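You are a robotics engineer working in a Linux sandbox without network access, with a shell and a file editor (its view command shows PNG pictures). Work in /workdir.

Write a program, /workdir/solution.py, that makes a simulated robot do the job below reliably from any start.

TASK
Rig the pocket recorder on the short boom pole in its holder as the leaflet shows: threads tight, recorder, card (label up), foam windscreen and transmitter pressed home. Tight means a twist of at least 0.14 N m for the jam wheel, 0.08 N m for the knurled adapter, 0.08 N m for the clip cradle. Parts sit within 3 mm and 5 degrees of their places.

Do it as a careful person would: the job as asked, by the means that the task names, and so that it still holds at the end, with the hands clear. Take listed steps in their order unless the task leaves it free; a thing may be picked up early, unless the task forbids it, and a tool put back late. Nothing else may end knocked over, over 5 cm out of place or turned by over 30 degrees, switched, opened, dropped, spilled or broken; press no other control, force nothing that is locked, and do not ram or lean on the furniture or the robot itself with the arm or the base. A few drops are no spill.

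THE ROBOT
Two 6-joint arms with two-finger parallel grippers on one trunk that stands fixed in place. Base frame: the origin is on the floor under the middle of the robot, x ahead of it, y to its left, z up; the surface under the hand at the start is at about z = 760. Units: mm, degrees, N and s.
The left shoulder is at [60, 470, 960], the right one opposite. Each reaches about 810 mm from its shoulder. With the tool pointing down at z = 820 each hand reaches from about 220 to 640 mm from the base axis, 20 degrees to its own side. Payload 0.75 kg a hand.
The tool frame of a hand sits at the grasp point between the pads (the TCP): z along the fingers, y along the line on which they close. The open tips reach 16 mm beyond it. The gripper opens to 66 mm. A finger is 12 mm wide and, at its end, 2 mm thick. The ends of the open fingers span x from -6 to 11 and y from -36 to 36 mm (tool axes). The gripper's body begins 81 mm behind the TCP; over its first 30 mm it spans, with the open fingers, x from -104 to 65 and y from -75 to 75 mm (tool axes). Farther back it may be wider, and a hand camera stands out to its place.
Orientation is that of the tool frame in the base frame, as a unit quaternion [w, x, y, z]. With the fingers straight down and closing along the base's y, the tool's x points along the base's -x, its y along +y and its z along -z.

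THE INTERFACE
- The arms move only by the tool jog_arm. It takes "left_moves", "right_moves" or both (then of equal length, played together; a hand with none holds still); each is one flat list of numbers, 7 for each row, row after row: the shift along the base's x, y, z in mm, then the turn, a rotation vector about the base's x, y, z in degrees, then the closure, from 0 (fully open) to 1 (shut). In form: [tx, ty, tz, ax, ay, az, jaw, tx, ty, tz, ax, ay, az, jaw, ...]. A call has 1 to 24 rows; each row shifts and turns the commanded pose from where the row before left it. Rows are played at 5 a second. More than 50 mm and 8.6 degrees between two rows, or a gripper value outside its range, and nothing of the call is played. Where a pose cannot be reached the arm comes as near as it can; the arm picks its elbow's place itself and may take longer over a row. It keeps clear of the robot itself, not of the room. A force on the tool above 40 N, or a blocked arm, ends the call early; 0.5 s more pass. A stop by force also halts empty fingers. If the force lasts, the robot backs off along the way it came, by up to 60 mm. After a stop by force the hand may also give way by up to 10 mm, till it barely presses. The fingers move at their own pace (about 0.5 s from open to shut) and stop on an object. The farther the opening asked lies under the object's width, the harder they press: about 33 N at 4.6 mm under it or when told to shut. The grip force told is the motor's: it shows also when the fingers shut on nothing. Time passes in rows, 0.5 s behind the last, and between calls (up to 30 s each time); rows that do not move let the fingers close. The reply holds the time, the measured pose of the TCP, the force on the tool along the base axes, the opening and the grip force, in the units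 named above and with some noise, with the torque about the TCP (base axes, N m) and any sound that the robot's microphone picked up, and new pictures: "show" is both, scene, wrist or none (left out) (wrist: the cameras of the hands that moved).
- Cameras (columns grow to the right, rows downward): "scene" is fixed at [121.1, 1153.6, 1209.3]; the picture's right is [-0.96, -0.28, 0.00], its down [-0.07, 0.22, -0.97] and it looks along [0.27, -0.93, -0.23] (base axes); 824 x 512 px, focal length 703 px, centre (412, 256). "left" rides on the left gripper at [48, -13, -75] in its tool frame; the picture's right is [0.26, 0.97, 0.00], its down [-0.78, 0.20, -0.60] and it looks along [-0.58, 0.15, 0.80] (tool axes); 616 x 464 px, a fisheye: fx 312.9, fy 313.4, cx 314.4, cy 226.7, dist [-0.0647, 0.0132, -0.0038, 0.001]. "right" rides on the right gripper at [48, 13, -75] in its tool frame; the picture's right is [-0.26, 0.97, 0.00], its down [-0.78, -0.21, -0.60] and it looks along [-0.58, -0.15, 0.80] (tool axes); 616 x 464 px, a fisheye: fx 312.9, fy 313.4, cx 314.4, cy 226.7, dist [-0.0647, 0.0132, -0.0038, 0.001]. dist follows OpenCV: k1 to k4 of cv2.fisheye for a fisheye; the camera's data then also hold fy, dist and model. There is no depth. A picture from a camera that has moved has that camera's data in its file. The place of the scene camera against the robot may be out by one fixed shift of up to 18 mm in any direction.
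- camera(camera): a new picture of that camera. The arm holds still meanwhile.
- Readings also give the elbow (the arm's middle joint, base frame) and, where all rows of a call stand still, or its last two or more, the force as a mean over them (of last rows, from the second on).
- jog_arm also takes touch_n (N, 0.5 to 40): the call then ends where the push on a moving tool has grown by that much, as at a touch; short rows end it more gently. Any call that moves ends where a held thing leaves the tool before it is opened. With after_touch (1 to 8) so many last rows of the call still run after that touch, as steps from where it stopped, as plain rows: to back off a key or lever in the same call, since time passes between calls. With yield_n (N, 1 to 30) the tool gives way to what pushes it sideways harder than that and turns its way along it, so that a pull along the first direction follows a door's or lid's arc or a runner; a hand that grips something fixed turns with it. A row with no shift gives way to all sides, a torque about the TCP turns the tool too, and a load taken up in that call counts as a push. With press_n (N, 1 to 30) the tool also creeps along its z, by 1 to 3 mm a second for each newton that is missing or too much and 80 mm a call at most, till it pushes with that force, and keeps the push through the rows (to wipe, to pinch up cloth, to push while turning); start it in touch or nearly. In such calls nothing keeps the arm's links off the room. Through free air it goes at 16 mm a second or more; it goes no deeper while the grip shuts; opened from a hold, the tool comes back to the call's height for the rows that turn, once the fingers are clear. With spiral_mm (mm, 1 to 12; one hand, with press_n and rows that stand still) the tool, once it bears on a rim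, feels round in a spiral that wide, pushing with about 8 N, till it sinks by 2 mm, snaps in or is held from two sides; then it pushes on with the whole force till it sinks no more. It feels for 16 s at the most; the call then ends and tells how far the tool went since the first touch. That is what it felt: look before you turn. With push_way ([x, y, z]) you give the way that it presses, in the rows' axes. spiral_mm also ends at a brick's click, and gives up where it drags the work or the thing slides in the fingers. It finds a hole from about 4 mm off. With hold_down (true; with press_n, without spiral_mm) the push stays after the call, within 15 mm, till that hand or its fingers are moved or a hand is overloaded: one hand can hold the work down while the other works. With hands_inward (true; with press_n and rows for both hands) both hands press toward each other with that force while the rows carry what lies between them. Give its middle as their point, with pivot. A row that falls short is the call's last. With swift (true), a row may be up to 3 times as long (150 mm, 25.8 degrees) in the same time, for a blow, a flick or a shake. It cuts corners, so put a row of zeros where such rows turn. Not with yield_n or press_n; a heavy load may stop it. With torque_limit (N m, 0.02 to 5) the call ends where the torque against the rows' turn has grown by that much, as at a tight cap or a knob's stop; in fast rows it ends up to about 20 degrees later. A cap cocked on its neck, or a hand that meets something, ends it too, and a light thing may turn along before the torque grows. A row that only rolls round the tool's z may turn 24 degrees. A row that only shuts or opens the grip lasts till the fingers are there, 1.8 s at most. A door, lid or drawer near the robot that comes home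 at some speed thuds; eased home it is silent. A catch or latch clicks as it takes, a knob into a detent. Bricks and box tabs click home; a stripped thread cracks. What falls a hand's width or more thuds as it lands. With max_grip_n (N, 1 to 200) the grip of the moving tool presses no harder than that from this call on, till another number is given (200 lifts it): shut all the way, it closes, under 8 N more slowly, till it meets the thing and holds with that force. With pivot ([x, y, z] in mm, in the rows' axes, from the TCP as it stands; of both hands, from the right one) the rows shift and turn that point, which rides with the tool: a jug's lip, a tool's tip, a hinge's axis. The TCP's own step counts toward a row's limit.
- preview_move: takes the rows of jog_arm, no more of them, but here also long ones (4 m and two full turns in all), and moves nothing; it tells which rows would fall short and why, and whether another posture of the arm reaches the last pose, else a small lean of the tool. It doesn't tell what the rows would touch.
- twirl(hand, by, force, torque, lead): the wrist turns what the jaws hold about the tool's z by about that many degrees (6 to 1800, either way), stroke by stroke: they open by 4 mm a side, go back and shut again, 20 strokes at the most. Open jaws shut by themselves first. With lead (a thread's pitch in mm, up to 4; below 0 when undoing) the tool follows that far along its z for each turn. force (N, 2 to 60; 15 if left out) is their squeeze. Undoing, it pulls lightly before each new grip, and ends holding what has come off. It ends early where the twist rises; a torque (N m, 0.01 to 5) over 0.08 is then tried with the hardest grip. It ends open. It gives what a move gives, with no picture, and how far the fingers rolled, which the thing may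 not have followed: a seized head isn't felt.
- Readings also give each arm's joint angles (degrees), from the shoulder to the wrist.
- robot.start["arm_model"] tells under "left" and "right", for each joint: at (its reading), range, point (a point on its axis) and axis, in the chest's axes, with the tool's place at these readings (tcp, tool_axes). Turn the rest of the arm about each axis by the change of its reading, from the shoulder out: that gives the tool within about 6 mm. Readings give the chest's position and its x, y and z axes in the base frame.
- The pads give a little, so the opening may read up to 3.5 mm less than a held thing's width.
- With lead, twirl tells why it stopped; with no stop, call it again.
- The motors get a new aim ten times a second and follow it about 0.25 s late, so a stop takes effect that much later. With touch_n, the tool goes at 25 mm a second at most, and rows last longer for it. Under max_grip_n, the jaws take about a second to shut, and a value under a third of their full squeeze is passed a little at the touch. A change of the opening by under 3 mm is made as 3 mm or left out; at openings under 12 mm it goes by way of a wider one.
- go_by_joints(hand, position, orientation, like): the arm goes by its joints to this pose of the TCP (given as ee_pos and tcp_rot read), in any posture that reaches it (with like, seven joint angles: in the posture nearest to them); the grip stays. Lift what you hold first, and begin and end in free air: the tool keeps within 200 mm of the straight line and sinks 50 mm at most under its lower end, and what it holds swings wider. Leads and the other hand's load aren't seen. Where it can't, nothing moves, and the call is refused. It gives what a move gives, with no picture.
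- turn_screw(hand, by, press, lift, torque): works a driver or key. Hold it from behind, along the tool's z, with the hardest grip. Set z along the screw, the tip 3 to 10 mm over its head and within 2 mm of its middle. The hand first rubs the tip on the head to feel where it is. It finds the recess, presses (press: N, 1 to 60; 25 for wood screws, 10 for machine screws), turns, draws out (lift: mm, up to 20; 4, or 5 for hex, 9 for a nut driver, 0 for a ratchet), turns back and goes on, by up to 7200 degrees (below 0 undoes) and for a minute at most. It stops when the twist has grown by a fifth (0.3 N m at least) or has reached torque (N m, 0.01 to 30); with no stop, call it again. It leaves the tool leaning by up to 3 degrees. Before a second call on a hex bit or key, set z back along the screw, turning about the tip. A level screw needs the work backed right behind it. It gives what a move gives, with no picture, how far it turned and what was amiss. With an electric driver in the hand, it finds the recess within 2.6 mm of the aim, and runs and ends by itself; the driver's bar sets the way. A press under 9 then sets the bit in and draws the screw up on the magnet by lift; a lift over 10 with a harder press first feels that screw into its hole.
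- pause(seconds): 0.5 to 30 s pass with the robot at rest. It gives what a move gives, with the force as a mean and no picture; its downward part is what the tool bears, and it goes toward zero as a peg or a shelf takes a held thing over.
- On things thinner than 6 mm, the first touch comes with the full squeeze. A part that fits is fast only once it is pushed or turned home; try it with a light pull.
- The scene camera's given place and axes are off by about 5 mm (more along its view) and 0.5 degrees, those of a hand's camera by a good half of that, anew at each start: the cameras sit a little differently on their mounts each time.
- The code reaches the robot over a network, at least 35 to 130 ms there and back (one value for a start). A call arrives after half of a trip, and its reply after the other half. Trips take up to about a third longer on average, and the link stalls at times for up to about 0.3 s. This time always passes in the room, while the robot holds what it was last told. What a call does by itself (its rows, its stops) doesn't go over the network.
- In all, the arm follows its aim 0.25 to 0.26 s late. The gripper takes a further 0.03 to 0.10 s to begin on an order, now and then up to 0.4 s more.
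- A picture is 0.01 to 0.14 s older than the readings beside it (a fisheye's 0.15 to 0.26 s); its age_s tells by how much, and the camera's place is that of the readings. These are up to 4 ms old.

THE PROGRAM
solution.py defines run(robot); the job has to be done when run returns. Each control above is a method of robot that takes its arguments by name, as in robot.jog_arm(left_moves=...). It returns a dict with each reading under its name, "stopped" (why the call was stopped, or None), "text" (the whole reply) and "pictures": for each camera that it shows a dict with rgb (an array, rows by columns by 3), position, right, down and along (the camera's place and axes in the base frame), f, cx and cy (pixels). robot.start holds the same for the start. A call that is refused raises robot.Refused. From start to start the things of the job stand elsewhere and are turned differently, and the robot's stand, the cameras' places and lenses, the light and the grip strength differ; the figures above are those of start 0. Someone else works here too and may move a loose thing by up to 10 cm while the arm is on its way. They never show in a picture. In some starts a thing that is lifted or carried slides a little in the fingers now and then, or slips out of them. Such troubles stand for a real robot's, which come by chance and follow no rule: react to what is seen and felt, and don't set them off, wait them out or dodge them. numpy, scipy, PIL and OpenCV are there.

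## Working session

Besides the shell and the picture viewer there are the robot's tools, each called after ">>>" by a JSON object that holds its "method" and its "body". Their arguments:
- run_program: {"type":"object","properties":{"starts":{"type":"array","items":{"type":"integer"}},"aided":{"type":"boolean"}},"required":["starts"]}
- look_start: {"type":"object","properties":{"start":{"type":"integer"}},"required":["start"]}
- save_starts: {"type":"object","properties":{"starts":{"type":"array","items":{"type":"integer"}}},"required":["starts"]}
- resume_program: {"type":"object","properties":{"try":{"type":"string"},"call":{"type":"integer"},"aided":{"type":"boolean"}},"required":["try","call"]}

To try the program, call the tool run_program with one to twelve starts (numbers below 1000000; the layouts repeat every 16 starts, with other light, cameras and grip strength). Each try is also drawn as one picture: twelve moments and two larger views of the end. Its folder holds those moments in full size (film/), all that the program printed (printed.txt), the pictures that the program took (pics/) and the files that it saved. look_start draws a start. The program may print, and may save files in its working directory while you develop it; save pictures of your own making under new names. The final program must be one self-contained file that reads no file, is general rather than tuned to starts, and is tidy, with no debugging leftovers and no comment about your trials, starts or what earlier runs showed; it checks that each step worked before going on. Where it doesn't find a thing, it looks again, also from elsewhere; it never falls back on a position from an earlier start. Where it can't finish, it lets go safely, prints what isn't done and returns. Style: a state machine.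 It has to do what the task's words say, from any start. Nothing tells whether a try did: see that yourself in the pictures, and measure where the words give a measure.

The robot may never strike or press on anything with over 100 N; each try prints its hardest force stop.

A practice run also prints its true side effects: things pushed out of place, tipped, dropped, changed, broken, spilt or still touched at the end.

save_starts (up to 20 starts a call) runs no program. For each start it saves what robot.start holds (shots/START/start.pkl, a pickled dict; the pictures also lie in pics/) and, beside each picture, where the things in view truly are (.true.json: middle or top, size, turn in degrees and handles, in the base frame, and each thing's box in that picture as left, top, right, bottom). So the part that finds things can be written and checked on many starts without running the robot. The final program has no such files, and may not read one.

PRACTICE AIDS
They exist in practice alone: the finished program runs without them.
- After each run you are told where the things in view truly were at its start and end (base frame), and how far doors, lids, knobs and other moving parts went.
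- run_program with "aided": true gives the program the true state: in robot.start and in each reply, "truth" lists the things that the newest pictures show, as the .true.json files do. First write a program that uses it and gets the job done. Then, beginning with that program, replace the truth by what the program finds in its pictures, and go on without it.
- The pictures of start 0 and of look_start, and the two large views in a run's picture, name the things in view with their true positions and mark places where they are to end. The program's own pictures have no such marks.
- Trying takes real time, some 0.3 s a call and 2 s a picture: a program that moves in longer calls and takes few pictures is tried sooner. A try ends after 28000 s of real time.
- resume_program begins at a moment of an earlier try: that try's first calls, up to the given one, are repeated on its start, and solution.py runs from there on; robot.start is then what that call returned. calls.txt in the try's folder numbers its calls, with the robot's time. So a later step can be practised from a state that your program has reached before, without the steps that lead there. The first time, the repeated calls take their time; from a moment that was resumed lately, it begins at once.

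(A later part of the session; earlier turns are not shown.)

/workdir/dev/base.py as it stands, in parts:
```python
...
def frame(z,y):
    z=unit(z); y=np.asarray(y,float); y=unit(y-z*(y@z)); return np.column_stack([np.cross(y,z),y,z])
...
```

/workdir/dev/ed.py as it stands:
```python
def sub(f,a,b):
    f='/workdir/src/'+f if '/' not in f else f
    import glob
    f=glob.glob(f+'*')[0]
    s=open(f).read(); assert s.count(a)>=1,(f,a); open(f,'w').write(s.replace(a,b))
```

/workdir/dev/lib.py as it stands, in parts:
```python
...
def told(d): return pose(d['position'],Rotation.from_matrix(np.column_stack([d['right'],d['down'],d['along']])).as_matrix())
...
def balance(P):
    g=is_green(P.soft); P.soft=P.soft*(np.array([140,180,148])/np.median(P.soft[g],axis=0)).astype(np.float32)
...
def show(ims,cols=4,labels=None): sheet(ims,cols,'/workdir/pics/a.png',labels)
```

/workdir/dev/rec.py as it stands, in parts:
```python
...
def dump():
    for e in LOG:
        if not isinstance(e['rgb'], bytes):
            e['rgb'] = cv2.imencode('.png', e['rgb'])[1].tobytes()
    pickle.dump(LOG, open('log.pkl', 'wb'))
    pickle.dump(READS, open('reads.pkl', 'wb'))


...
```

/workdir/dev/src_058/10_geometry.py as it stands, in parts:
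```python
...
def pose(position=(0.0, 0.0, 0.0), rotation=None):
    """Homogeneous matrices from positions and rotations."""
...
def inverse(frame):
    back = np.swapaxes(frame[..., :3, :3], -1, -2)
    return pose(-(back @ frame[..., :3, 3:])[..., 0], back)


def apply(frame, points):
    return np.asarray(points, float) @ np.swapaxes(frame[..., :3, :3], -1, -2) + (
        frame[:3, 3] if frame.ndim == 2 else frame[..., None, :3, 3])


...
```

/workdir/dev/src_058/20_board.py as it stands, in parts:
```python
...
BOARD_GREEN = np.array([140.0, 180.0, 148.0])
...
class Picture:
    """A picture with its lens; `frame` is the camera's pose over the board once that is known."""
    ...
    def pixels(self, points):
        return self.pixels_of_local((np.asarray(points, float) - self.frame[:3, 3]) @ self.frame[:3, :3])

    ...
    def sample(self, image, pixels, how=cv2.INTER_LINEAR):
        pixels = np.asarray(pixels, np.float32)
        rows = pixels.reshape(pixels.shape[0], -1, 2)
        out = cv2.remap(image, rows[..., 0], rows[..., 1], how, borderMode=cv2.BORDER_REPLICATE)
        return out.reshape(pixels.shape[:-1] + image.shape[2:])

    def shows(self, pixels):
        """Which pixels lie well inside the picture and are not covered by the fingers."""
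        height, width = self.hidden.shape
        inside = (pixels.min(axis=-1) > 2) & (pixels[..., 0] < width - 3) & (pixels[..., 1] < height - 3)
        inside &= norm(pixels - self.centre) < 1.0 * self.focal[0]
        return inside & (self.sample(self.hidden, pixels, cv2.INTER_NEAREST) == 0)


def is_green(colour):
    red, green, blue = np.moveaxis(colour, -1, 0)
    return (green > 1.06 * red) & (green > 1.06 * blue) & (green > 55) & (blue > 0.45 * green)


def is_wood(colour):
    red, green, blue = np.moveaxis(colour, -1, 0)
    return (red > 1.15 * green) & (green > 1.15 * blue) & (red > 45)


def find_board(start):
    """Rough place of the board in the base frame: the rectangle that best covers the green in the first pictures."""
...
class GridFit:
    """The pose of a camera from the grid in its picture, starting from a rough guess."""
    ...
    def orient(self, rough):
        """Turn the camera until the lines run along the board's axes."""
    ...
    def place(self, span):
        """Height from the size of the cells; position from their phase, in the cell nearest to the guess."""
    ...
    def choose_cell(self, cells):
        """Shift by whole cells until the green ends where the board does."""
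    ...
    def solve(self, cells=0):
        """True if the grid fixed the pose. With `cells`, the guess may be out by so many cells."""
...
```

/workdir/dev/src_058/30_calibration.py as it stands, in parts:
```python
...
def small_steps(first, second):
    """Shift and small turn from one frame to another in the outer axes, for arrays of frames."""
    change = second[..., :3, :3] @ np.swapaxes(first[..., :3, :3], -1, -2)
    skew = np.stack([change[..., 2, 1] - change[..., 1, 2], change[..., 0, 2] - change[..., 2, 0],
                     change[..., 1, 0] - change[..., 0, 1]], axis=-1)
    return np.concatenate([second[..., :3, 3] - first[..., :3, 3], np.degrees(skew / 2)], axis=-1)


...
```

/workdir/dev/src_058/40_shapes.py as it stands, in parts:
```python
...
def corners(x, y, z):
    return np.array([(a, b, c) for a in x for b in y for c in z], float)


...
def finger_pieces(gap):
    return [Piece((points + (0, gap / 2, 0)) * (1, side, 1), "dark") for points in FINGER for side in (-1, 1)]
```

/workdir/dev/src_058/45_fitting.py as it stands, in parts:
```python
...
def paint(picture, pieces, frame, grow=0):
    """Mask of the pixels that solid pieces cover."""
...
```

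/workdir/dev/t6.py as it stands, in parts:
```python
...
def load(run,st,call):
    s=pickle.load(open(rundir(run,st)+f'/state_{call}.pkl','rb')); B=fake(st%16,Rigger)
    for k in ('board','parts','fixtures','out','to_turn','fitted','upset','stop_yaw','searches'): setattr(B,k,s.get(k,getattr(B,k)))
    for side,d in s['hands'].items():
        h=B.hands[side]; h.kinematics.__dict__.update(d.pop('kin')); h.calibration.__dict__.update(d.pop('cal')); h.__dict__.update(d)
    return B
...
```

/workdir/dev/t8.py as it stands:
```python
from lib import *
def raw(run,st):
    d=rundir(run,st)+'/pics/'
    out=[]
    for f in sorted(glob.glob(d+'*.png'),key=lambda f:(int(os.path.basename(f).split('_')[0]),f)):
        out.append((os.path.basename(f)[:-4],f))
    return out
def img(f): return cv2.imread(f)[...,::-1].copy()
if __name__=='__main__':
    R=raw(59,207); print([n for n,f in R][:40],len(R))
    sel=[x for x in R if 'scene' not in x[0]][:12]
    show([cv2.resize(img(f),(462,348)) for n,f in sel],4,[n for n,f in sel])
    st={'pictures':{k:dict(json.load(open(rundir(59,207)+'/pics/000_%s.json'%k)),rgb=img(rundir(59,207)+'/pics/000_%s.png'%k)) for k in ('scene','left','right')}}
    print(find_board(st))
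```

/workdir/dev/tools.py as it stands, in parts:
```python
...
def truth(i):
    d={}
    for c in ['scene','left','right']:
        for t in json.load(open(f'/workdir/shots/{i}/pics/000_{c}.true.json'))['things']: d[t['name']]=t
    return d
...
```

```bash
cd /workdir/dev; cat > w1.py <<'EOF'
from t8 import *
import re
rows=[]
for d in sorted(glob.glob('/workdir/runs/*_start*')):
    st=int(d.split('start')[1])
    if any(r[0]==st for r in rows): continue
    if not os.path.exists(d+'/pics/000_left.png'): continue
    T=truth(st%16); b=np.array(T['work board']['centre'],float); b[2]=771
    for cam in ('left','right','scene'):
        data=dict(json.load(open(d+'/pics/000_%s.json'%cam)),rgb=img(d+'/pics/000_%s.png'%cam)); P=Picture(data); P.frame=told(data); P.frame[:3,3]-=b
        pts=corners(np.arange(-110,111,5),np.arange(-360,361,5),(0,)); loc=apply(inverse(P.frame),pts); px=P.pixels(pts); ok=P.shows(px)&(loc[:,2]>0)
        c=P.sample(P.soft,px)[ok]
        pts=np.vstack([corners(np.arange(-110,200,5),np.r_[np.arange(-560,-440,5),np.arange(440,560,5)],(-11,))]); loc=apply(inverse(P.frame),pts); px=P.pixels(pts); ok2=P.shows(px)&(loc[:,2]>0)
        w=P.sample(P.soft,px)[ok2]
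        rows.append((st,cam,len(c),np.median(c,axis=0) if len(c)>50 else np.full(3,np.nan),len(w),np.median(w,axis=0) if len(w)>50 else np.full(3,np.nan)))
pickle.dump(rows,open('casts.pkl','wb'))
for cam in ('left','right','scene'):
    R=[r for r in rows if r[1]==cam and r[2]>800]
    c=np.array([r[3] for r in R]); print(cam,len(R))
    for nm,v in (('g/r',c[:,1]/c[:,0]),('g/b',c[:,1]/c[:,2]),('g/sqrt',c[:,1]/np.sqrt(c[:,0]*c[:,2])),('g',c[:,1])):
        print('  ',nm,np.percentile(v,[0,2,10,50,90,98,100]))
    R=[r for r in rows if r[1]==cam and r[4]>200]
    c=np.array([r[5] for r in R]); print(' wood',len(R))
    for nm,v in (('g/r',c[:,1]/c[:,0]),('g/b',c[:,1]/c[:,2]),('g/sqrt',c[:,1]/np.sqrt(c[:,0]*c[:,2])),('g',c[:,1])):
        print('  ',nm,np.percentile(v,[0,2,10,50,90,98,100]))
EOF
python w1.py
```

```text
left 88
   g/r [0.94 0.95 0.99 1.1  1.16 1.24 1.25]
   g/b [1.22 1.22 1.25 1.34 1.4  1.43 1.44]
   g/sqrt [1.1  1.1  1.12 1.22 1.27 1.28 1.29]
   g [101.45 106.26 112.52 138.29 165.68 173.18 182.97]
 wood 94
   g/r [0.6  0.6  0.63 0.67 0.81 0.89 0.92]
   g/b [1.32 1.35 1.46 1.82 1.94 2.01 2.1 ]
   g/sqrt [1.01 1.02 1.06 1.11 1.13 1.14 1.15]
   g [25.75 37.75 45.44 63.6  75.31 82.96 83.21]
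right 94
   g/r [1.05 1.06 1.07 1.13 1.17 1.22 1.29]
   g/b [1.24 1.27 1.3  1.36 1.42 1.45 1.46]
   g/sqrt [1.15 1.18 1.2  1.24 1.27 1.29 1.3 ]
   g [123.68 127.12 135.3  154.36 173.17 185.39 208.03]
 wood 94
   g/r [0.56 0.59 0.61 0.65 0.73 0.88 0.92]
   g/b [1.25 1.26 1.54 1.8  1.96 2.06 2.1 ]
   g/sqrt [1.01 1.02 1.04 1.07 1.12 1.13 1.16]
   g [31.76 38.33 48.93 62.18 73.74 81.13 95.15]
scene 94
   g/r [0.89 0.95 1.02 1.12 1.17 1.19 1.22]
   g/b [1.22 1.26 1.28 1.37 1.42 1.44 1.44]
   g/sqrt [1.04 1.11 1.16 1.24 1.27 1.29 1.29]
   g [ 72.47  81.31  95.03 115.53 137.97 145.6  153.69]
 wood 94
   g/r [0.58 0.6  0.64 0.69 0.76 0.84 0.93]
   g/b [1.28 1.31 1.35 1.52 1.69 1.78 1.85]
   g/sqrt [0.96 0.97 0.98 1.03 1.06 1.09 1.09]
   g [41.35 46.17 54.1  63.92 77.68 89.59 97.24]
```

```bash
cd /workdir; cat runs/059_start204/printed.txt | head -40; cat runs/059_start207/printed.txt | head -40
```

```text
set on the foam: the recorder has come loose
press the recorder home: the recorder is not home
press the transmitter home: the transmitter was not seen in its place
set in the transmitter: no grip reaches the transmitter
set in the transmitter: no grip reaches the transmitter
set in the transmitter: no grip reaches the transmitter
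set in the transmitter: no grip reaches the transmitter
set in the transmitter: no grip reaches the transmitter
set in the transmitter: no grip reaches the transmitter
set in the transmitter: no grip reaches the transmitter
set in the transmitter: no grip reaches the transmitter
set in the transmitter: no grip reaches the transmitter
set in the transmitter: no grip reaches the transmitter
Not done: set in the transmitter, press the transmitter home, leave the rig tight
find the parts: the board's grid was not recognised
find the parts: the board's grid was not recognised
find the parts: the board's grid was not recognised
press the transmitter home: the transmitter was not seen in its place
press the transmitter home: the transmitter is not home
press the transmitter home: the transmitter is not home
press the transmitter home: the transmitter is not home
press the transmitter home: the transmitter is not home
press the transmitter home: the transmitter is not home
press the transmitter home: the transmitter is not home
press the transmitter home: the transmitter is not home
press the transmitter home: the transmitter is not home
press the transmitter home: the transmitter is not home
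Not done: press the transmitter home, leave the rig tight
```

```bash
cd /workdir/dev; cat > w2.py <<'EOF'
from t8 import *
USUAL=np.float32([1.02,1.16,1.30])
def newgain(P,gain):
    for _ in range(2):
        green=is_green(P.soft*gain)&(P.hidden==0)
        if green.sum()>8000: gain=(BOARD_GREEN/np.median(P.soft[green],axis=0)).astype(np.float32)
    return gain
def oldgain(P,gain):
    green=is_green(P.soft)&(P.hidden==0)
    return (BOARD_GREEN/np.median(P.soft[green],axis=0)).astype(np.float32) if green.sum()>8000 else gain
for run,st in [(59,207),(59,204),(59,200),(59,209)]:
    G={c:[USUAL,np.ones(3,np.float32)] for c in('left','right')}; out={c:[] for c in G}
    for n,f in raw(run,st):
        c=n.split('_')[1]
        if c=='scene': continue
        P=Picture(dict(json.load(open(f[:-4]+'.json')),rgb=img(f)))
        G[c]=[newgain(P,G[c][0]),oldgain(P,G[c][1])]; out[c].append(np.r_[G[c][0],G[c][1]])
    for c in out:
        a=np.array(out[c]); 
        print(st,c,len(a))
        for k,nm in((0,'new'),(3,'old')):
            print('   ',nm,'g',np.percentile(a[:,k+1],[0,10,50,90,100]),'r/g',np.percentile(a[:,k]/a[:,k+1],[0,10,50,90,100]),'b/g',np.percentile(a[:,k+2]/a[:,k+1],[0,10,50,90,100]))
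EOF
python w2.py; grep -n "tint" /workdir/src/45_fitting.py /workdir/src/40_shapes.py | head -30; sed -n 1,45p /workdir/src/45_fitting.py
```

```text
207 left 36
    new g [0.91 0.93 0.95 1.06 1.16] r/g [0.78 0.81 0.81 0.82 0.88] b/g [1.1  1.11 1.11 1.12 1.13]
    old g [1.   1.   1.15 1.16 1.19] r/g [0.83 0.83 0.83 1.   1.  ] b/g [1.   1.   1.14 1.15 1.15]
207 right 269
    new g [0.87 0.95 1.05 1.27 1.61] r/g [0.71 0.76 0.91 0.92 0.94] b/g [0.96 0.99 1.1  1.11 1.13]
    old g [0.87 0.93 1.02 1.11 1.34] r/g [0.9  0.91 0.91 0.92 0.94] b/g [1.09 1.09 1.1  1.11 1.13]
204 left 40
    new g [0.99 1.09 1.15 1.29 1.44] r/g [0.93 0.94 0.94 0.95 0.96] b/g [1.08 1.08 1.09 1.1  1.1 ]
    old g [0.98 1.07 1.14 1.29 1.39] r/g [0.93 0.94 0.94 0.95 0.96] b/g [1.08 1.08 1.09 1.1  1.1 ]
204 right 146
    new g [0.79 0.97 1.06 1.18 1.34] r/g [0.73 0.88 0.89 0.89 0.9 ] b/g [0.98 1.1  1.11 1.12 1.13]
    old g [0.9  0.98 1.06 1.19 1.33] r/g [0.87 0.88 0.89 0.89 0.9 ] b/g [1.08 1.1  1.11 1.12 1.13]
200 left 84
    new g [0.9  0.97 1.07 1.17 1.32] r/g [0.75 0.83 0.92 0.92 0.94] b/g [0.94 1.04 1.09 1.11 1.12]
    old g [0.9  0.97 1.04 1.14 1.23] r/g [0.91 0.91 0.92 0.92 0.93] b/g [1.08 1.08 1.09 1.11 1.12]
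200 right 46
    new g [0.99 1.02 1.11 1.2  1.28] r/g [0.69 0.88 0.88 0.89 0.9 ] b/g [0.99 1.11 1.12 1.13 1.14]
    old g [0.98 1.02 1.09 1.2  1.25] r/g [0.88 0.88 0.89 0.89 0.9 ] b/g [1.11 1.11 1.12 1.13 1.14]
209 left 20
    new g [1.04 1.06 1.22 1.35 1.42] r/g [0.92 0.92 0.93 0.94 0.94] b/g [1.14 1.14 1.15 1.15 1.15]
    old g [1.05 1.06 1.21 1.33 1.4 ] r/g [0.92 0.93 0.93 0.94 0.94] b/g [1.14 1.14 1.15 1.15 1.15]
209 right 102
    new g [1.01 1.06 1.13 1.24 1.78] r/g [0.77 0.94 0.95 0.96 0.97] b/g [0.98 1.11 1.12 1.13 1.14]
    old g [0.99 1.06 1.12 1.22 1.68] r/g [0.94 0.95 0.96 0.96 0.96] b/g [1.11 1.11 1.12 1.13 1.13]
/workdir/src/45_fitting.py:8:def tint_share(colour, tint):
/workdir/src/45_fitting.py:9:    """How well colours (scaled so that the board has its usual green) match a tint, from 0 to 1."""
/workdir/src/45_fitting.py:12:    if tint == "red":
/workdir/src/45_fitting.py:14:    if tint == "brass":
/workdir/src/45_fitting.py:16:    if tint in ("yellow", "glaring yellow"):
/workdir/src/45_fitting.py:18:        return np.maximum(tint_share(colour, "brass"), glare * (0.5 if tint == "yellow" else 1.0))
/workdir/src/45_fitting.py:19:    if tint == "glaring blue":
/workdir/src/45_fitting.py:21:    if tint == "blue":
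/workdir/src/45_fitting.py:23:    if tint == "pale":
/workdir/src/45_fitting.py:25:    if tint == "steel":
/workdir/src/45_fitting.py:27:    if tint == "dark":
/workdir/src/45_fitting.py:29:    if tint == "bright":
/workdir/src/45_fitting.py:66:            if len(outline) < 3 or piece.tint is None:
/workdir/src/45_fitting.py:105:            share[mine] = tint_share(colour[mine], pieces[index].tint)
/workdir/src/45_fitting.py:106:            plain[mine] = pieces[index].tint == "any"
/workdir/src/40_shapes.py:29:    """A convex solid, or with `facing` a flat mark that shows from one side. `tint` names its colour, if it has one."""
/workdir/src/40_shapes.py:31:    def __init__(self, points, tint, facing=None):
/workdir/src/40_shapes.py:32:        self.points, self.tint, self.facing = np.asarray(points, float), tint, facing
/workdir/src/40_shapes.py:61:    return [Piece(apply(frame, piece.points), piece.tint, None if piece.facing is None else frame[:3, :3] @ piece.facing)
/workdir/src/40_shapes.py:137:        return [Piece(SHAPES[name][0].points, "glaring " + SHAPES[name][0].tint)] + SHAPES[name][1:]
# ----------------------------------------------------------------------------------------------------------------------
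# Fitting shapes to pictures
# ----------------------------------------------------------------------------------------------------------------------
def step_up(value, low, high):
    return np.clip((value - low) / (high - low), 0.0, 1.0)


def tint_share(colour, tint):
    """How well colours (scaled so that the board has its usual green) match a tint, from 0 to 1."""
    red, green, blue = np.moveaxis(np.log(colour + 4.0), -1, 0)
    grey = (1 - step_up(green - np.maximum(red, blue), 0.07, 0.16)) * (1 - step_up(np.abs(red - blue), 0.25, 0.45))
    if tint == "red":
        return step_up(red - green, 0.15, 0.4) * step_up(blue - green, -0.5, -0.25)
    if tint == "brass":
        return step_up(green - blue, 0.33, 0.6) * step_up(green - red, -0.45, -0.3)
    if tint in ("yellow", "glaring yellow"):
        glare = step_up(np.minimum(red, green), 5.2, 5.4)
        return np.maximum(tint_share(colour, "brass"), glare * (0.5 if tint == "yellow" else 1.0))
    if tint == "glaring blue":
        return step_up(blue - red, 0.05, 0.2) * step_up(blue - green, -0.02, 0.08)
    if tint == "blue":
        return step_up(blue - red, 0.25, 0.5) * step_up(blue - green, 0.0, 0.15)
    if tint == "pale":
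        return 0.3 * step_up(green, 3.2, 3.8) + 0.7 * grey * step_up(green, 3.6, 4.2)
    if tint == "steel":
        return 0.3 + 0.7 * grey
    if tint == "dark":
        return np.maximum(1 - step_up(green, 4.0, 5.0), 0.6 * grey * (1 - step_up(green, 5.0, 5.3)))
    if tint == "bright":
        return step_up(green, 4.0, 5.0)
    return np.ones_like(red)


def dense(polygon, eye, spacing):
    """Points along a closed polygon, so many radians apart as seen from a point, and the directions there."""
    sides, sights = np.roll(polygon, -1, axis=0) - polygon, unit(polygon - eye)
    lengths = norm(np.roll(sights, -1, axis=0) - sights) + 1e-9
    ends = np.cumsum(lengths)
    places = np.arange(max(8, int(ends[-1] / spacing))) + 0.5
    places *= ends[-1] / len(places)
    index = np.searchsorted(ends, places)
    return polygon[index] + sides[index] * (1.0 - (ends[index] - places) / lengths[index])[:, None], unit(sides[index])


def paint(picture, pieces, frame, grow=0):
```

```bash
cd /workdir/dev; cat > e.py <<'EOF'
from ed import sub
sub('20','''BOARD_GREEN = np.array([140.0, 180.0, 148.0])
''','''BOARD_GREEN = np.float32([140.0, 180.0, 148.0])
# Factors on red, green and blue that roughly make up for the warm light of the room.
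ROOM_GAIN = np.float32([1.02, 1.16, 1.3])
''')
sub('20','''    def bulge(self, angle):''','''    def balance(self, gain, leeway):
        """Take out the camera's colour cast. Where enough has the board's hue under the factors known so far,
        they are renewed from it. Gives the factors."""
        for _ in range(2):
            ratios = np.log(self.soft * gain / BOARD_GREEN)
            board = (np.abs(ratios - ratios[..., 1:2]).max(axis=2) < leeway) & (self.soft[..., 1] > 55) & (self.hidden == 0)
            if board.sum() > 8000:
                gain = BOARD_GREEN / np.median(self.soft[board], axis=0)
        self.soft = self.soft * gain
        return gain

    def bulge(self, angle):''')
sub('20','''        picture = Picture(data)
        picture.frame = pose(''','''        picture = Picture(data)
        picture.balance(ROOM_GAIN, 0.16)
        picture.frame = pose(''')
sub('55','''self.gain = np.ones(3, np.float32)''','''self.gain = ROOM_GAIN''')
sub('55','''        green = is_green(picture.soft) & (picture.hidden == 0)
        if green.sum() > 8000:
            self.gain = (BOARD_GREEN / np.median(picture.soft[green], axis=0)).astype(np.float32)
''','''        self.gain = picture.balance(self.gain, 0.16 if cells else 0.07)
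''')
sub('55','''        picture.soft = picture.soft * self.gain
''','')
EOF
python e.py; cat > w2.py <<'EOF'
from t8 import *
def oldgain(P,gain):
    green=is_green(P.soft)&(P.hidden==0)
    return (BOARD_GREEN/np.median(P.soft[green],axis=0)).astype(np.float32) if green.sum()>8000 else gain
for run,st in [(59,207),(59,204),(59,200),(59,209)]:
    G={c:[ROOM_GAIN,np.ones(3,np.float32)] for c in('left','right')}; out={c:[] for c in G}
    for n,f in raw(run,st)[3:]:
        c=n.split('_')[1]
        if c=='scene': continue
        P=Picture(dict(json.load(open(f[:-4]+'.json')),rgb=img(f)))
        o=oldgain(P,G[c][1]); G[c]=[P.balance(G[c][0],0.07 if out[c] else 0.16),o]; out[c].append(np.r_[G[c][0],G[c][1]])
    for c in out:
        a=np.array(out[c]); 
        print(st,c,len(a))
        for k,nm in((0,'new'),(3,'old')):
            print('   ',nm,'g',np.percentile(a[:,k+1],[0,10,50,90,100]),'r/g',np.percentile(a[:,k]/a[:,k+1],[0,10,50,90,100]),'b/g',np.percentile(a[:,k+2]/a[:,k+1],[0,10,50,90,100]))
EOF
python w2.py
```

```text
207 left 35
    new g [0.91 0.95 0.97 1.08 1.13] r/g [0.81 0.81 0.81 0.82 0.82] b/g [1.11 1.11 1.12 1.13 1.13]
    old g [1.   1.   1.15 1.16 1.19] r/g [0.83 0.83 0.83 1.   1.  ] b/g [1.   1.   1.14 1.15 1.15]
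207 right 268
    new g [0.87 0.93 1.02 1.11 1.34] r/g [0.9  0.91 0.91 0.92 0.94] b/g [1.09 1.09 1.1  1.11 1.13]
    old g [0.87 0.93 1.02 1.11 1.34] r/g [0.9  0.91 0.91 0.92 0.94] b/g [1.09 1.09 1.1  1.11 1.13]
204 left 39
    new g [0.98 1.07 1.14 1.29 1.37] r/g [0.93 0.94 0.94 0.95 0.96] b/g [1.08 1.08 1.09 1.1  1.1 ]
    old g [0.98 1.07 1.14 1.29 1.39] r/g [0.93 0.94 0.94 0.95 0.96] b/g [1.08 1.08 1.09 1.1  1.1 ]
204 right 145
    new g [0.9  0.99 1.06 1.19 1.34] r/g [0.87 0.88 0.89 0.89 0.91] b/g [1.08 1.1  1.11 1.12 1.13]
    old g [0.9  0.99 1.06 1.19 1.33] r/g [0.87 0.88 0.89 0.89 0.9 ] b/g [1.08 1.1  1.11 1.12 1.13]
200 left 83
    new g [0.89 0.97 1.04 1.13 1.24] r/g [0.91 0.92 0.92 0.93 0.94] b/g [1.08 1.08 1.09 1.11 1.12]
    old g [0.9  0.97 1.04 1.14 1.23] r/g [0.91 0.91 0.92 0.92 0.93] b/g [1.08 1.08 1.09 1.11 1.12]
200 right 45
    new g [0.98 1.02 1.09 1.2  1.25] r/g [0.88 0.88 0.89 0.89 0.9 ] b/g [1.11 1.11 1.12 1.13 1.14]
    old g [0.98 1.02 1.09 1.2  1.25] r/g [0.88 0.88 0.89 0.89 0.9 ] b/g [1.11 1.11 1.12 1.13 1.14]
209 left 19
    new g [1.04 1.06 1.21 1.33 1.4 ] r/g [0.92 0.93 0.94 0.94 0.94] b/g [1.14 1.14 1.15 1.15 1.16]
    old g [1.05 1.06 1.21 1.33 1.4 ] r/g [0.92 0.93 0.93 0.94 0.94] b/g [1.14 1.14 1.15 1.15 1.15]
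209 right 101
    new g [0.99 1.05 1.12 1.21 1.65] r/g [0.94 0.95 0.96 0.96 0.97] b/g [1.11 1.11 1.12 1.13 1.14]
    old g [0.99 1.06 1.12 1.21 1.68] r/g [0.94 0.95 0.96 0.96 0.96] b/g [1.11 1.11 1.12 1.13 1.13]
```

```bash
cd /workdir/dev; cat > w3.py <<'EOF'
from t8 import *
# find_board over all starts
errs=[];seen=set()
for d in sorted(glob.glob('/workdir/runs/*_start*')):
    st=int(d.split('start')[1])
    if st in seen or not os.path.exists(d+'/pics/000_left.png'): continue
    seen.add(st)
    S={'pictures':{k:dict(json.load(open(d+'/pics/000_%s.json'%k)),rgb=img(d+'/pics/000_%s.png'%k)) for k in ('scene','left','right')}}
    new=find_board(S)
    keep=Picture.balance; Picture.balance=lambda s,g,l:g
    old=find_board(S); Picture.balance=keep
    b=np.array(truth(st%16)['work board']['centre'])
    errs.append(np.r_[st,(new-b)[:2],(old-b)[:2]])
errs=np.array(errs); print(len(errs)); print(np.percentile(errs[:,1:],[0,5,50,95,100],axis=0)); print(errs[np.abs(errs[:,1:]).max(1)>30])
EOF
python w3.py
```

```text
94
[[-38.   -35.   -48.   -35.  ]
 [-18.   -18.5  -18.   -21.75]
 [ -8.    -5.    -8.    -5.  ]
 [ 12.    21.75  12.    20.  ]
 [ 22.    25.    22.    35.  ]]
[[ 11. -38.  -5. -48.  -5.]
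 [101.  -8.  25.  -8.  35.]
 [120.  -8. -35.   2. -35.]]
```

```bash
cd /workdir/dev; cat > w4.py <<'EOF'
from t8 import *
# anchors: first hand pictures of each run, raw vs balanced
seen=set()
out=[]
for d in sorted(glob.glob('/workdir/runs/05[6-9]_start*')):
    st=int(d.split('start')[1]); run=int(os.path.basename(d)[:3])
    if not os.path.exists(d+'/pics/000_left.png'): continue
    b=np.array(truth(st%16)['work board']['centre'],float); b[2]=771
    R=raw(run,st)[3:]
    for cam in ('left','right'):
        fs=[f for n,f in R if n.endswith(cam)][:1]
        for f in fs:
            data=dict(json.load(open(f[:-4]+'.json')),rgb=img(f)); res=[]
            for bal in (0,1):
                P=Picture(data); P.frame=told(data); P.frame[:3,3]-=b
                P.hidden=paint(P,finger_pieces(66),P.frame@inverse(MOUNTS[cam]),14) if 'MOUNTS' in globals() else P.hidden
                if bal: P.balance(ROOM_GAIN,0.16)
                G=GridFit(P,P.frame); ok=G.solve(4)
                G2=GridFit(P,P.frame); m=-1
                if len(G2.points)>=150: G2.orient(True); G2.place(25.); m=G2.choose_cell(4)
                res.append((ok,G.support,m,G.frame))
            print(st,cam,[r[:3] for r in res],small_steps(res[0][3],res[1][3]).round(1))
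EOF
grep -n "mount" /workdir/src/30_calibration.py | head -5; python w4.py | cut -c1-150 | sed 's/np.int64//g' | head -100
```

```text
4:def nominal_mount(side):
33:        self.kinematics, self.nominal = kinematics, nominal_mount(side)
37:        self.mount = self.nominal
69:        modelled = self.modelled(q, self.terms) @ self.mount
74:    def add_seat(self, mount, information):
87 left [(True, 1167, (113)), (True, 1199, (122))] [ 0.3 -0.   0.   0.   0.1  0. ]
87 right [(True, 1333, (337)), (True, 1357, (302))] [ 0.  0.  0. -0.  0. -0.]
88 left [(True, 1346, (223)), (True, 1357, (184))] [ 0.1 -0.1  0.   0.   0.   0. ]
88 right [(True, 1803, (203)), (True, 1811, (200))] [ 0.  0.  0. -0.  0. -0.]
89 left [(True, 905, (231)), (True, 951, (174))] [-0.  0. -0. -0. -0. -0.]
89 right [(True, 1179, (267)), (True, 1199, (234))] [ 0.  0.  0. -0.  0. -0.]
90 left [(True, 745, (294)), (True, 761, (313))] [ 0.4 -0.1  0.1  0.   0.1  0. ]
90 right [(True, 1194, (259)), (True, 1204, (260))] [ 0.1  0.   0.  -0.   0.  -0. ]
91 left [(True, 1042, (228)), (True, 1056, (196))] [ 0.1 -0.   0.   0.   0.   0. ]
91 right [(True, 1224, (186)), (True, 1227, (179))] [ 0.  0.  0. -0.  0. -0.]
92 left [(True, 698, (293)), (True, 758, (293))] [ 3.2 -1.3  0.8  0.3  0.7 -0. ]
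92 right [(True, 1168, (230)), (True, 1169, (213))] [ 0. -0. -0.  0.  0.  0.]
93 left [(True, 761, (145)), (True, 806, (167))] [-0.  0. -0. -0. -0.  0.]
93 right [(True, 1004, (141)), (True, 1010, (150))] [ 0.1 -0.   0.   0.   0.   0. ]
94 left [(True, 1203, (150)), (True, 1231, (137))] [-0.1  0.   0.  -0.  -0.   0. ]
94 right [(True, 1615, (161)), (True, 1639, (163))] [ 0.1 -0.  -0.   0.   0.  -0. ]
95 left [(True, 871, (298)), (True, 884, (294))] [ 0.3 -0.1  0.1  0.   0.1 -0. ]
95 right [(True, 1215, (218)), (True, 1214, (206))] [ 0.1  0.   0.  -0.   0.  -0. ]
96 left [(True, 1084, (196)), (True, 1124, (196))] [ 0.4 -0.1  0.   0.   0.1  0. ]
96 right [(True, 1396, (196)), (True, 1402, (170))] [ 0. -0.  0.  0.  0.  0.]
97 left [(True, 1414, (176)), (True, 1453, (204))] [ 0. -0.  0.  0. -0. -0.]
97 right [(True, 1162, (122)), (True, 1217, (126))] [-0.  0. -0.  0. -0.  0.]
98 left [(True, 1234, (128)), (True, 1244, (142))] [ 0.3  0.   0.  -0.   0.1 -0. ]
98 right [(True, 1393, (242)), (True, 1397, (236))] [-0.  0.  0. -0. -0.  0.]
100 left [(True, 1245, (109)), (True, 1277, (119))] [-0.  0. -0. -0. -0. -0.]
100 right [(True, 1610, (115)), (True, 1639, (126))] [ 0. -0. -0.  0.  0. -0.]
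101 left [(True, 996, (101)), (True, 1040, (124))] [ 0.1 -0.1  0.1  0.   0.   0. ]
101 right [(True, 1658, (227)), (True, 1686, (206))] [ 0.1  0.  -0.  -0.   0.   0. ]
102 left [(True, 772, (298)), (True, 795, (297))] [ 0. -0. -0.  0.  0. -0.]
102 right [(True, 1336, (193)), (True, 1316, (194))] [ 0.  0.  0. -0.  0. -0.]
103 left [(True, 1022, (82)), (True, 1050, (83))] [ 0.3  0.   0.  -0.   0.1 -0. ]
103 right [(True, 1498, (323)), (True, 1523, (308))] [ 0. -0. -0.  0.  0. -0.]
104 left [(True, 1307, (166)), (True, 1317, (164))] [ 0.1 -0.   0.   0.   0.   0. ]
104 right [(True, 1609, (143)), (True, 1631, (152))] [ 0.  0.  0. -0.  0.  0.]
105 left [(True, 964, (262)), (True, 1028, (276))] [ 1.5 -0.4  0.2  0.1  0.3 -0. ]
105 right [(True, 1251, (259)), (True, 1279, (240))] [ 0.  0.  0. -0.  0. -0.]
106 left [(True, 803, (292)), (True, 831, (307))] [ 1.1 -0.2  0.1  0.   0.2 -0. ]
106 right [(True, 1204, (273)), (True, 1246, (264))] [-0.  0.  0. -0. -0. -0.]
107 left [(True, 991, (242)), (True, 1010, (227))] [ 0.  0.  0. -0.  0.  0.]
107 right [(True, 1156, (278)), (True, 1162, (265))] [ 0.1  0.   0.  -0.   0.  -0. ]
108 left [(True, 744, (285)), (True, 754, (216))] [ 0. -0. -0.  0.  0. -0.]
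108 right [(True, 1315, (235)), (True, 1318, (217))] [-0.  0. -0. -0. -0. -0.]
109 left [(True, 850, (174)), (True, 886, (133))] [ 0.4 -0.  -0.   0.   0.1  0. ]
109 right [(True, 1148, (139)), (True, 1164, (150))] [ 0.3 -0.   0.   0.   0.1 -0. ]
110 left [(True, 1236, (120)), (True, 1301, (154))] [ 1.4  0.2 -0.  -0.   0.3 -0. ]
110 right [(True, 1531, (157)), (True, 1585, (141))] [ 0. -0. -0.  0.  0. -0.]
99 left [(True, 1343, (125)), (True, 1355, (151))] [ 0. -0.  0.  0.  0.  0.]
99 right [(True, 1010, (102)), (True, 1019, (131))] [ 0.1  0.   0.  -0.   0.   0. ]
111 left [(True, 994, (214)), (True, 1053, (159))] [-0.2  0.  -0.  -0.  -0.  -0. ]
111 right [(True, 1240, (230)), (True, 1245, (220))] [-0.  0.  0. -0. -0.  0.]
112 left [(True, 985, (70)), (True, 1122, (165))] [-78.6   0.1  -0.1  -0.    0.1   0. ]
112 right [(True, 1328, (89)), (True, 1341, (97))] [-0.  0.  0. -0. -0. -0.]
113 left [(True, 1005, (259)), (True, 1017, (255))] [ 1.8 -0.7  0.3  0.2  0.4 -0. ]
113 right [(True, 1216, (148)), (True, 1227, (145))] [-0.1 -0.  -0.   0.  -0.  -0. ]
114 left [(True, 1030, (41)), (True, 1045, (115))] [ 0.  -0.1  0.   0.   0.   0. ]
114 right [(True, 1400, (213)), (True, 1429, (200))] [-0. -0. -0.  0. -0. -0.]
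115 left [(True, 994, (133)), (True, 1035, (129))] [-0.  0. -0. -0. -0.  0.]
115 right [(True, 900, (95)), (True, 918, (130))] [ 0.1  0.   0.  -0.   0.   0. ]
116 left [(True, 1125, (117)), (True, 1136, (115))] [ 0.  0. -0. -0.  0. -0.]
116 right [(True, 1992, (312)), (True, 2000, (271))] [ 0.1 -0.  -0.   0.   0.   0. ]
117 left [(True, 1094, (107)), (True, 1146, (154))] [ 0.2 -0.1  0.1  0.   0.   0. ]
117 right [(True, 1490, (201)), (True, 1544, (178))] [ 0. -0. -0.  0.  0.  0.]
118 left [(True, 828, (280)), (True, 856, (178))] [-0. -0. -0.  0. -0.  0.]
118 right [(True, 1513, (151)), (True, 1508, (148))] [ 0.1 -0.   0.   0.   0.   0. ]
119 left [(True, 1198, (95)), (True, 1207, (121))] [ 0.1  0.   0.  -0.   0.  -0. ]
119 right [(True, 1443, (319)), (True, 1475, (318))] [ 0.1  0.   0.  -0.   0.   0. ]
120 left [(True, 1277, (192)), (True, 1285, (186))] [ 0.  0.  0. -0.  0.  0.]
120 right [(True, 1504, (131)), (True, 1526, (147))] [ 0.1  0.   0.  -0.   0.  -0. ]
121 left [(True, 751, (212)), (True, 802, (230))] [-0.1  0.3 -0.2 -0.1 -0.  -0. ]
121 right [(True, 1177, (249)), (True, 1189, (232))] [-0. -0. -0.  0. -0. -0.]
122 left [(True, 860, (125)), (True, 899, (286))] [ 1.2 -0.1  0.   0.   0.2  0. ]
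122 right [(True, 1193, (97)), (True, 1217, (117))] [-0.  0.  0. -0. -0. -0.]
200 left [(True, 1172, (254)), (True, 1191, (215))] [ 0.2 -0.1  0.1  0.   0.   0. ]
200 right [(True, 1599, (157)), (True, 1634, (165))] [ 0.1  0.   0.  -0.   0.  -0. ]
201 left [(True, 840, (323)), (True, 866, (326))] [ 1.3 -0.4  0.3  0.1  0.3 -0. ]
201 right [(True, 1212, (269)), (True, 1235, (250))] [-0.  0. -0. -0. -0. -0.]
202 left [(True, 886, (198)), (True, 942, (182))] [-0.2 -0.  -0.   0.  -0.  -0. ]
202 right [(True, 1229, (231)), (True, 1235, (194))] [ 0.  0.  0. -0.  0.  0.]
203 left [(True, 747, (288)), (True, 763, (269))] [ 0.1 -0.1  0.1  0.   0.   0. ]
203 right [(True, 1203, (250)), (True, 1204, (248))] [-0.  0.  0. -0. -0. -0.]
204 left [(True, 1332, (229)), (True, 1346, (204))] [-0.  0. -0. -0. -0. -0.]
204 right [(True, 1137, (254)), (True, 1148, (234))] [ 0.  0.  0. -0.  0.  0.]
205 left [(True, 720, (195)), (True, 716, (191))] [ 0.  -0.1  0.   0.   0.  -0. ]
205 right [(True, 1183, (138)), (True, 1200, (124))] [ 0.1 -0.   0.   0.   0.  -0. ]
206 left [(True, 1204, (154)), (True, 1231, (151))] [-0.1  0.  -0.  -0.  -0.   0. ]
206 right [(True, 1626, (176)), (True, 1630, (175))] [ 0. -0. -0.  0.  0. -0.]
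207 left [(False, 0, -1), (True, 919, (218))] [-2.3  4.4 11.7  0.9  0.1  0.6]
207 right [(True, 1416, (289)), (True, 1423, (239))] [-0.  0. -0. -0. -0.  0.]
208 left [(True, 1205, (189)), (True, 1231, (206))] [-0. -0.  0.  0. -0.  0.]
208 right [(True, 1480, (143)), (True, 1493, (137))] [ 0. -0.  0.  0.  0.  0.]
209 left [(True, 910, (221)), (True, 923, (175))] [ 0.9  0.1  0.  -0.   0.2  0. ]
209 right [(True, 1320, (159)), (True, 1327, (168))] [ 0. -0. -0.  0.  0.  0.]
210 left [(True, 1189, (129)), (True, 1243, (167))] [ 0. -0. -0.  0.  0. -0.]
210 right [(True, 1254, (301)), (True, 1261, (276))] [ 0.1  0.   0.  -0.   0.   0. ]
211 left [(True, 621, (184)), (True, 664, (201))] [ 0.5 -0.3  0.3  0.1  0.1  0. ]
211 right [(True, 1065, (103)), (True, 1078, (101))] [-0. -0. -0.  0. -0.  0.]
```

```bash
cd /workdir/dev; cat > w5.py <<'EOF'
from t8 import *
ims=[]
for run,st in((58,112),(59,207)):
    b=np.array(truth(st%16)['work board']['centre'],float); b[2]=771
    f=[f for n,f in raw(run,st)[3:] if n.endswith('left')][0]
    data=dict(json.load(open(f[:-4]+'.json')),rgb=img(f))
    for bal in (0,1):
        P=Picture(data); P.frame=told(data); P.frame[:3,3]-=b
        if bal: P.balance(ROOM_GAIN,0.16)
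        G=GridFit(P,P.frame); ok=G.solve(4); print(st,bal,ok,small_steps(P.frame,G.frame))
        im=np.clip(P.soft,0,255).astype(np.uint8); g=is_green(P.soft); w=is_wood(P.soft); im[g]=im[g]//2+np.uint8([0,0,127]); im[w]=im[w]//2+np.uint8([127,0,0]); ims.append(im)
show(ims,2)
EOF
python w5.py; cat /workdir/src/30_calibration.py | sed -n 25,99p
```

```text
112 0 True [81.49  8.18 10.13 -3.43  2.17 -0.8 ]
112 1 True [ 2.9   8.28 10.05 -3.46  2.3  -0.79]
207 0 False [0. 0. 0. 0. 0. 0.]
207 1 True [-2.26  4.37 11.74  0.86  0.06  0.56]


class Calibration:
    """Terms: place of the board (3), joint offsets (6), sag under gravity (3), seat of the camera on the tool (6)."""
    SPREAD = np.array([30.0, 30.0, 10.0] + [2.0] * 6 + [0.3] * 3 + [4.0] * 3 + [0.5] * 3)
    SCATTER = np.array([0.4] * 3 + [0.08] * 3)

    def __init__(self, kinematics, side, board):
        self.kinematics, self.nominal = kinematics, nominal_mount(side)
        self.expected = np.r_[board, np.zeros(15)]
        self.terms = self.expected.copy()
        self.sightings, self.seats = [], []
        self.mount = self.nominal
        self.latest = None

    def bend(self, q, terms):
        upper, fore, hand = gravity_levers(q)
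        none = np.zeros_like(upper)
        return terms[3:9] + np.stack([none, terms[9] * (upper + 0.6 * fore), terms[10] * fore, none,
                                      terms[11] * hand, none], axis=-1)

    def modelled(self, q, terms):
        return pose(-terms[:3]) @ self.kinematics.forward(q + self.bend(q, terms))

    def remainder(self, q):
        """What the model missed in the latest picture, fading with the change of posture."""
        if self.latest is None:
            return np.eye(4)
        then, place, step = self.latest
        step = step * math.exp(-(norm(q - then) / 25.0) ** 2)
        return pose(place + step[:3], turn(step[3:])) @ pose(-place)

    def tool(self, q):
        return self.remainder(q) @ self.modelled(q, self.terms)

    def joints(self, frames):
        """The readings at which the tool truly has these frames (without the remainder)."""
        q = self.kinematics.backward(shifted(frames, self.terms[:3]))
        return q - self.bend(q, self.terms)

    def add_sighting(self, q, camera, information):
        spread = np.linalg.inv(information + 1e-3 * np.eye(6))
        self.sightings.append((q, camera, np.linalg.cholesky(np.linalg.inv(spread + np.diag(self.SCATTER ** 2))).T))
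        self.refit()
        modelled = self.modelled(q, self.terms) @ self.mount
        missed = small_steps(modelled, camera)
        share = np.diag(self.SCATTER ** 2) @ np.linalg.inv(spread + np.diag(self.SCATTER ** 2))
        self.latest = q, modelled[:3, 3], share @ missed

    def add_seat(self, mount, information):
        spread = np.linalg.inv(information + 1e-3 * np.eye(6)) + np.diag((self.SCATTER * [1, 1, 1, 3, 3, 3]) ** 2)
        self.seats.append((mount, np.linalg.cholesky(np.linalg.inv(spread)).T))
        self.refit()

    def seated(self, terms):
        return pose(self.nominal[:3, 3] + terms[12:15], turn(terms[15:]) @ self.nominal[:3, :3])

    def misfits(self, terms):
        mount = self.seated(terms)
        rows = [white @ small_steps(seen, mount) for seen, white in self.seats]
        if self.sightings:
            q, seen, white = (np.array(column) for column in zip(*self.sightings))
            rows += list((white @ small_steps(seen, self.modelled(q, terms) @ mount)[..., None])[..., 0])
        return np.array(rows)

    def refit(self):
        for _ in range(3):
            error, slope = jacobian(self.misfits, self.terms)
            weight = 1.0 / (1.0 + (norm(error) / 6.0) ** 2) if len(self.sightings) > 3 else np.ones(len(error))
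            weighted = (slope * weight[:, None, None]).reshape(-1, len(self.terms))
            prior = 1.0 / self.SPREAD ** 2
            self.terms = self.terms - np.linalg.solve(
                weighted.T @ slope.reshape(weighted.shape) + np.diag(prior),
                weighted.T @ error.ravel() + prior * (self.terms - self.expected))
        self.mount = self.seated(self.terms)
```

View /workdir/pics/a.png

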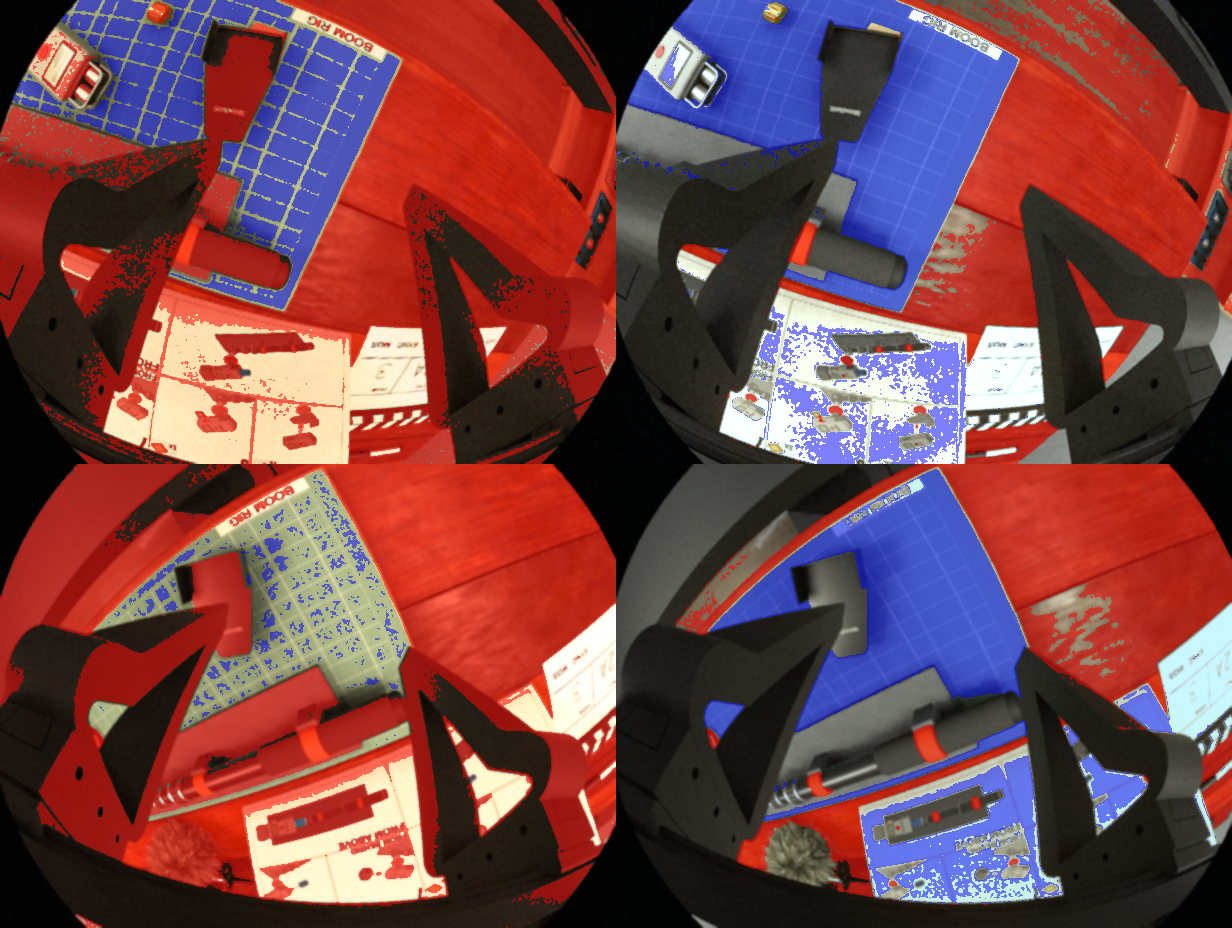

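```bash
cd /workdir/dev; cat > e.py <<'EOF'
from ed import sub
sub('20','''& (green > 55) & (blue > 0.45 * green)''','''& (green > 55) & (green < 228) & (blue > 0.45 * green)''')
sub('20','''self.choose_cell(cells) < 15''','''self.choose_cell(cells) < 50''')
EOF
python e.py; sed -i 's/print(st,cam,.*/out.append((st,cam,res[1][0],res[1][1],res[1][2],res[0][1],res[0][2],norm(small_steps(P.frame,res[1][3])[:3])))/' w4.py; cat >> w4.py <<'EOF'
a=np.array([o[2:] for o in out],float); print(np.percentile(a,[0,2,10,50,90,100],axis=0))
EOF
sed -i 's/05\[6-9\]/05[2-9]/' w4.py; python w4.py; python w3.py
```

```text
[[   1.    666.     69.      0.     -1.      0.64]
 [   1.    730.5    96.16    0.     22.      1.45]
 [   1.    820.7   117.9   752.8   100.9     2.9 ]
 [   1.   1217.    180.   1192.    187.5     5.68]
 [   1.   1543.1   281.   1515.3   288.     10.98]
 [   1.   2000.    326.   1992.    337.     25.79]]
94
[[-38.   -35.   -48.   -35.  ]
 [-18.   -18.5  -18.   -21.75]
 [ -8.    -5.    -8.    -5.  ]
 [ 12.    21.75  12.    20.  ]
 [ 22.    25.    22.    35.  ]]
[[ 11. -38.  -5. -48.  -5.]
 [101.  -8.  25.  -8.  35.]
 [120.   2. -35.   2. -35.]]
```

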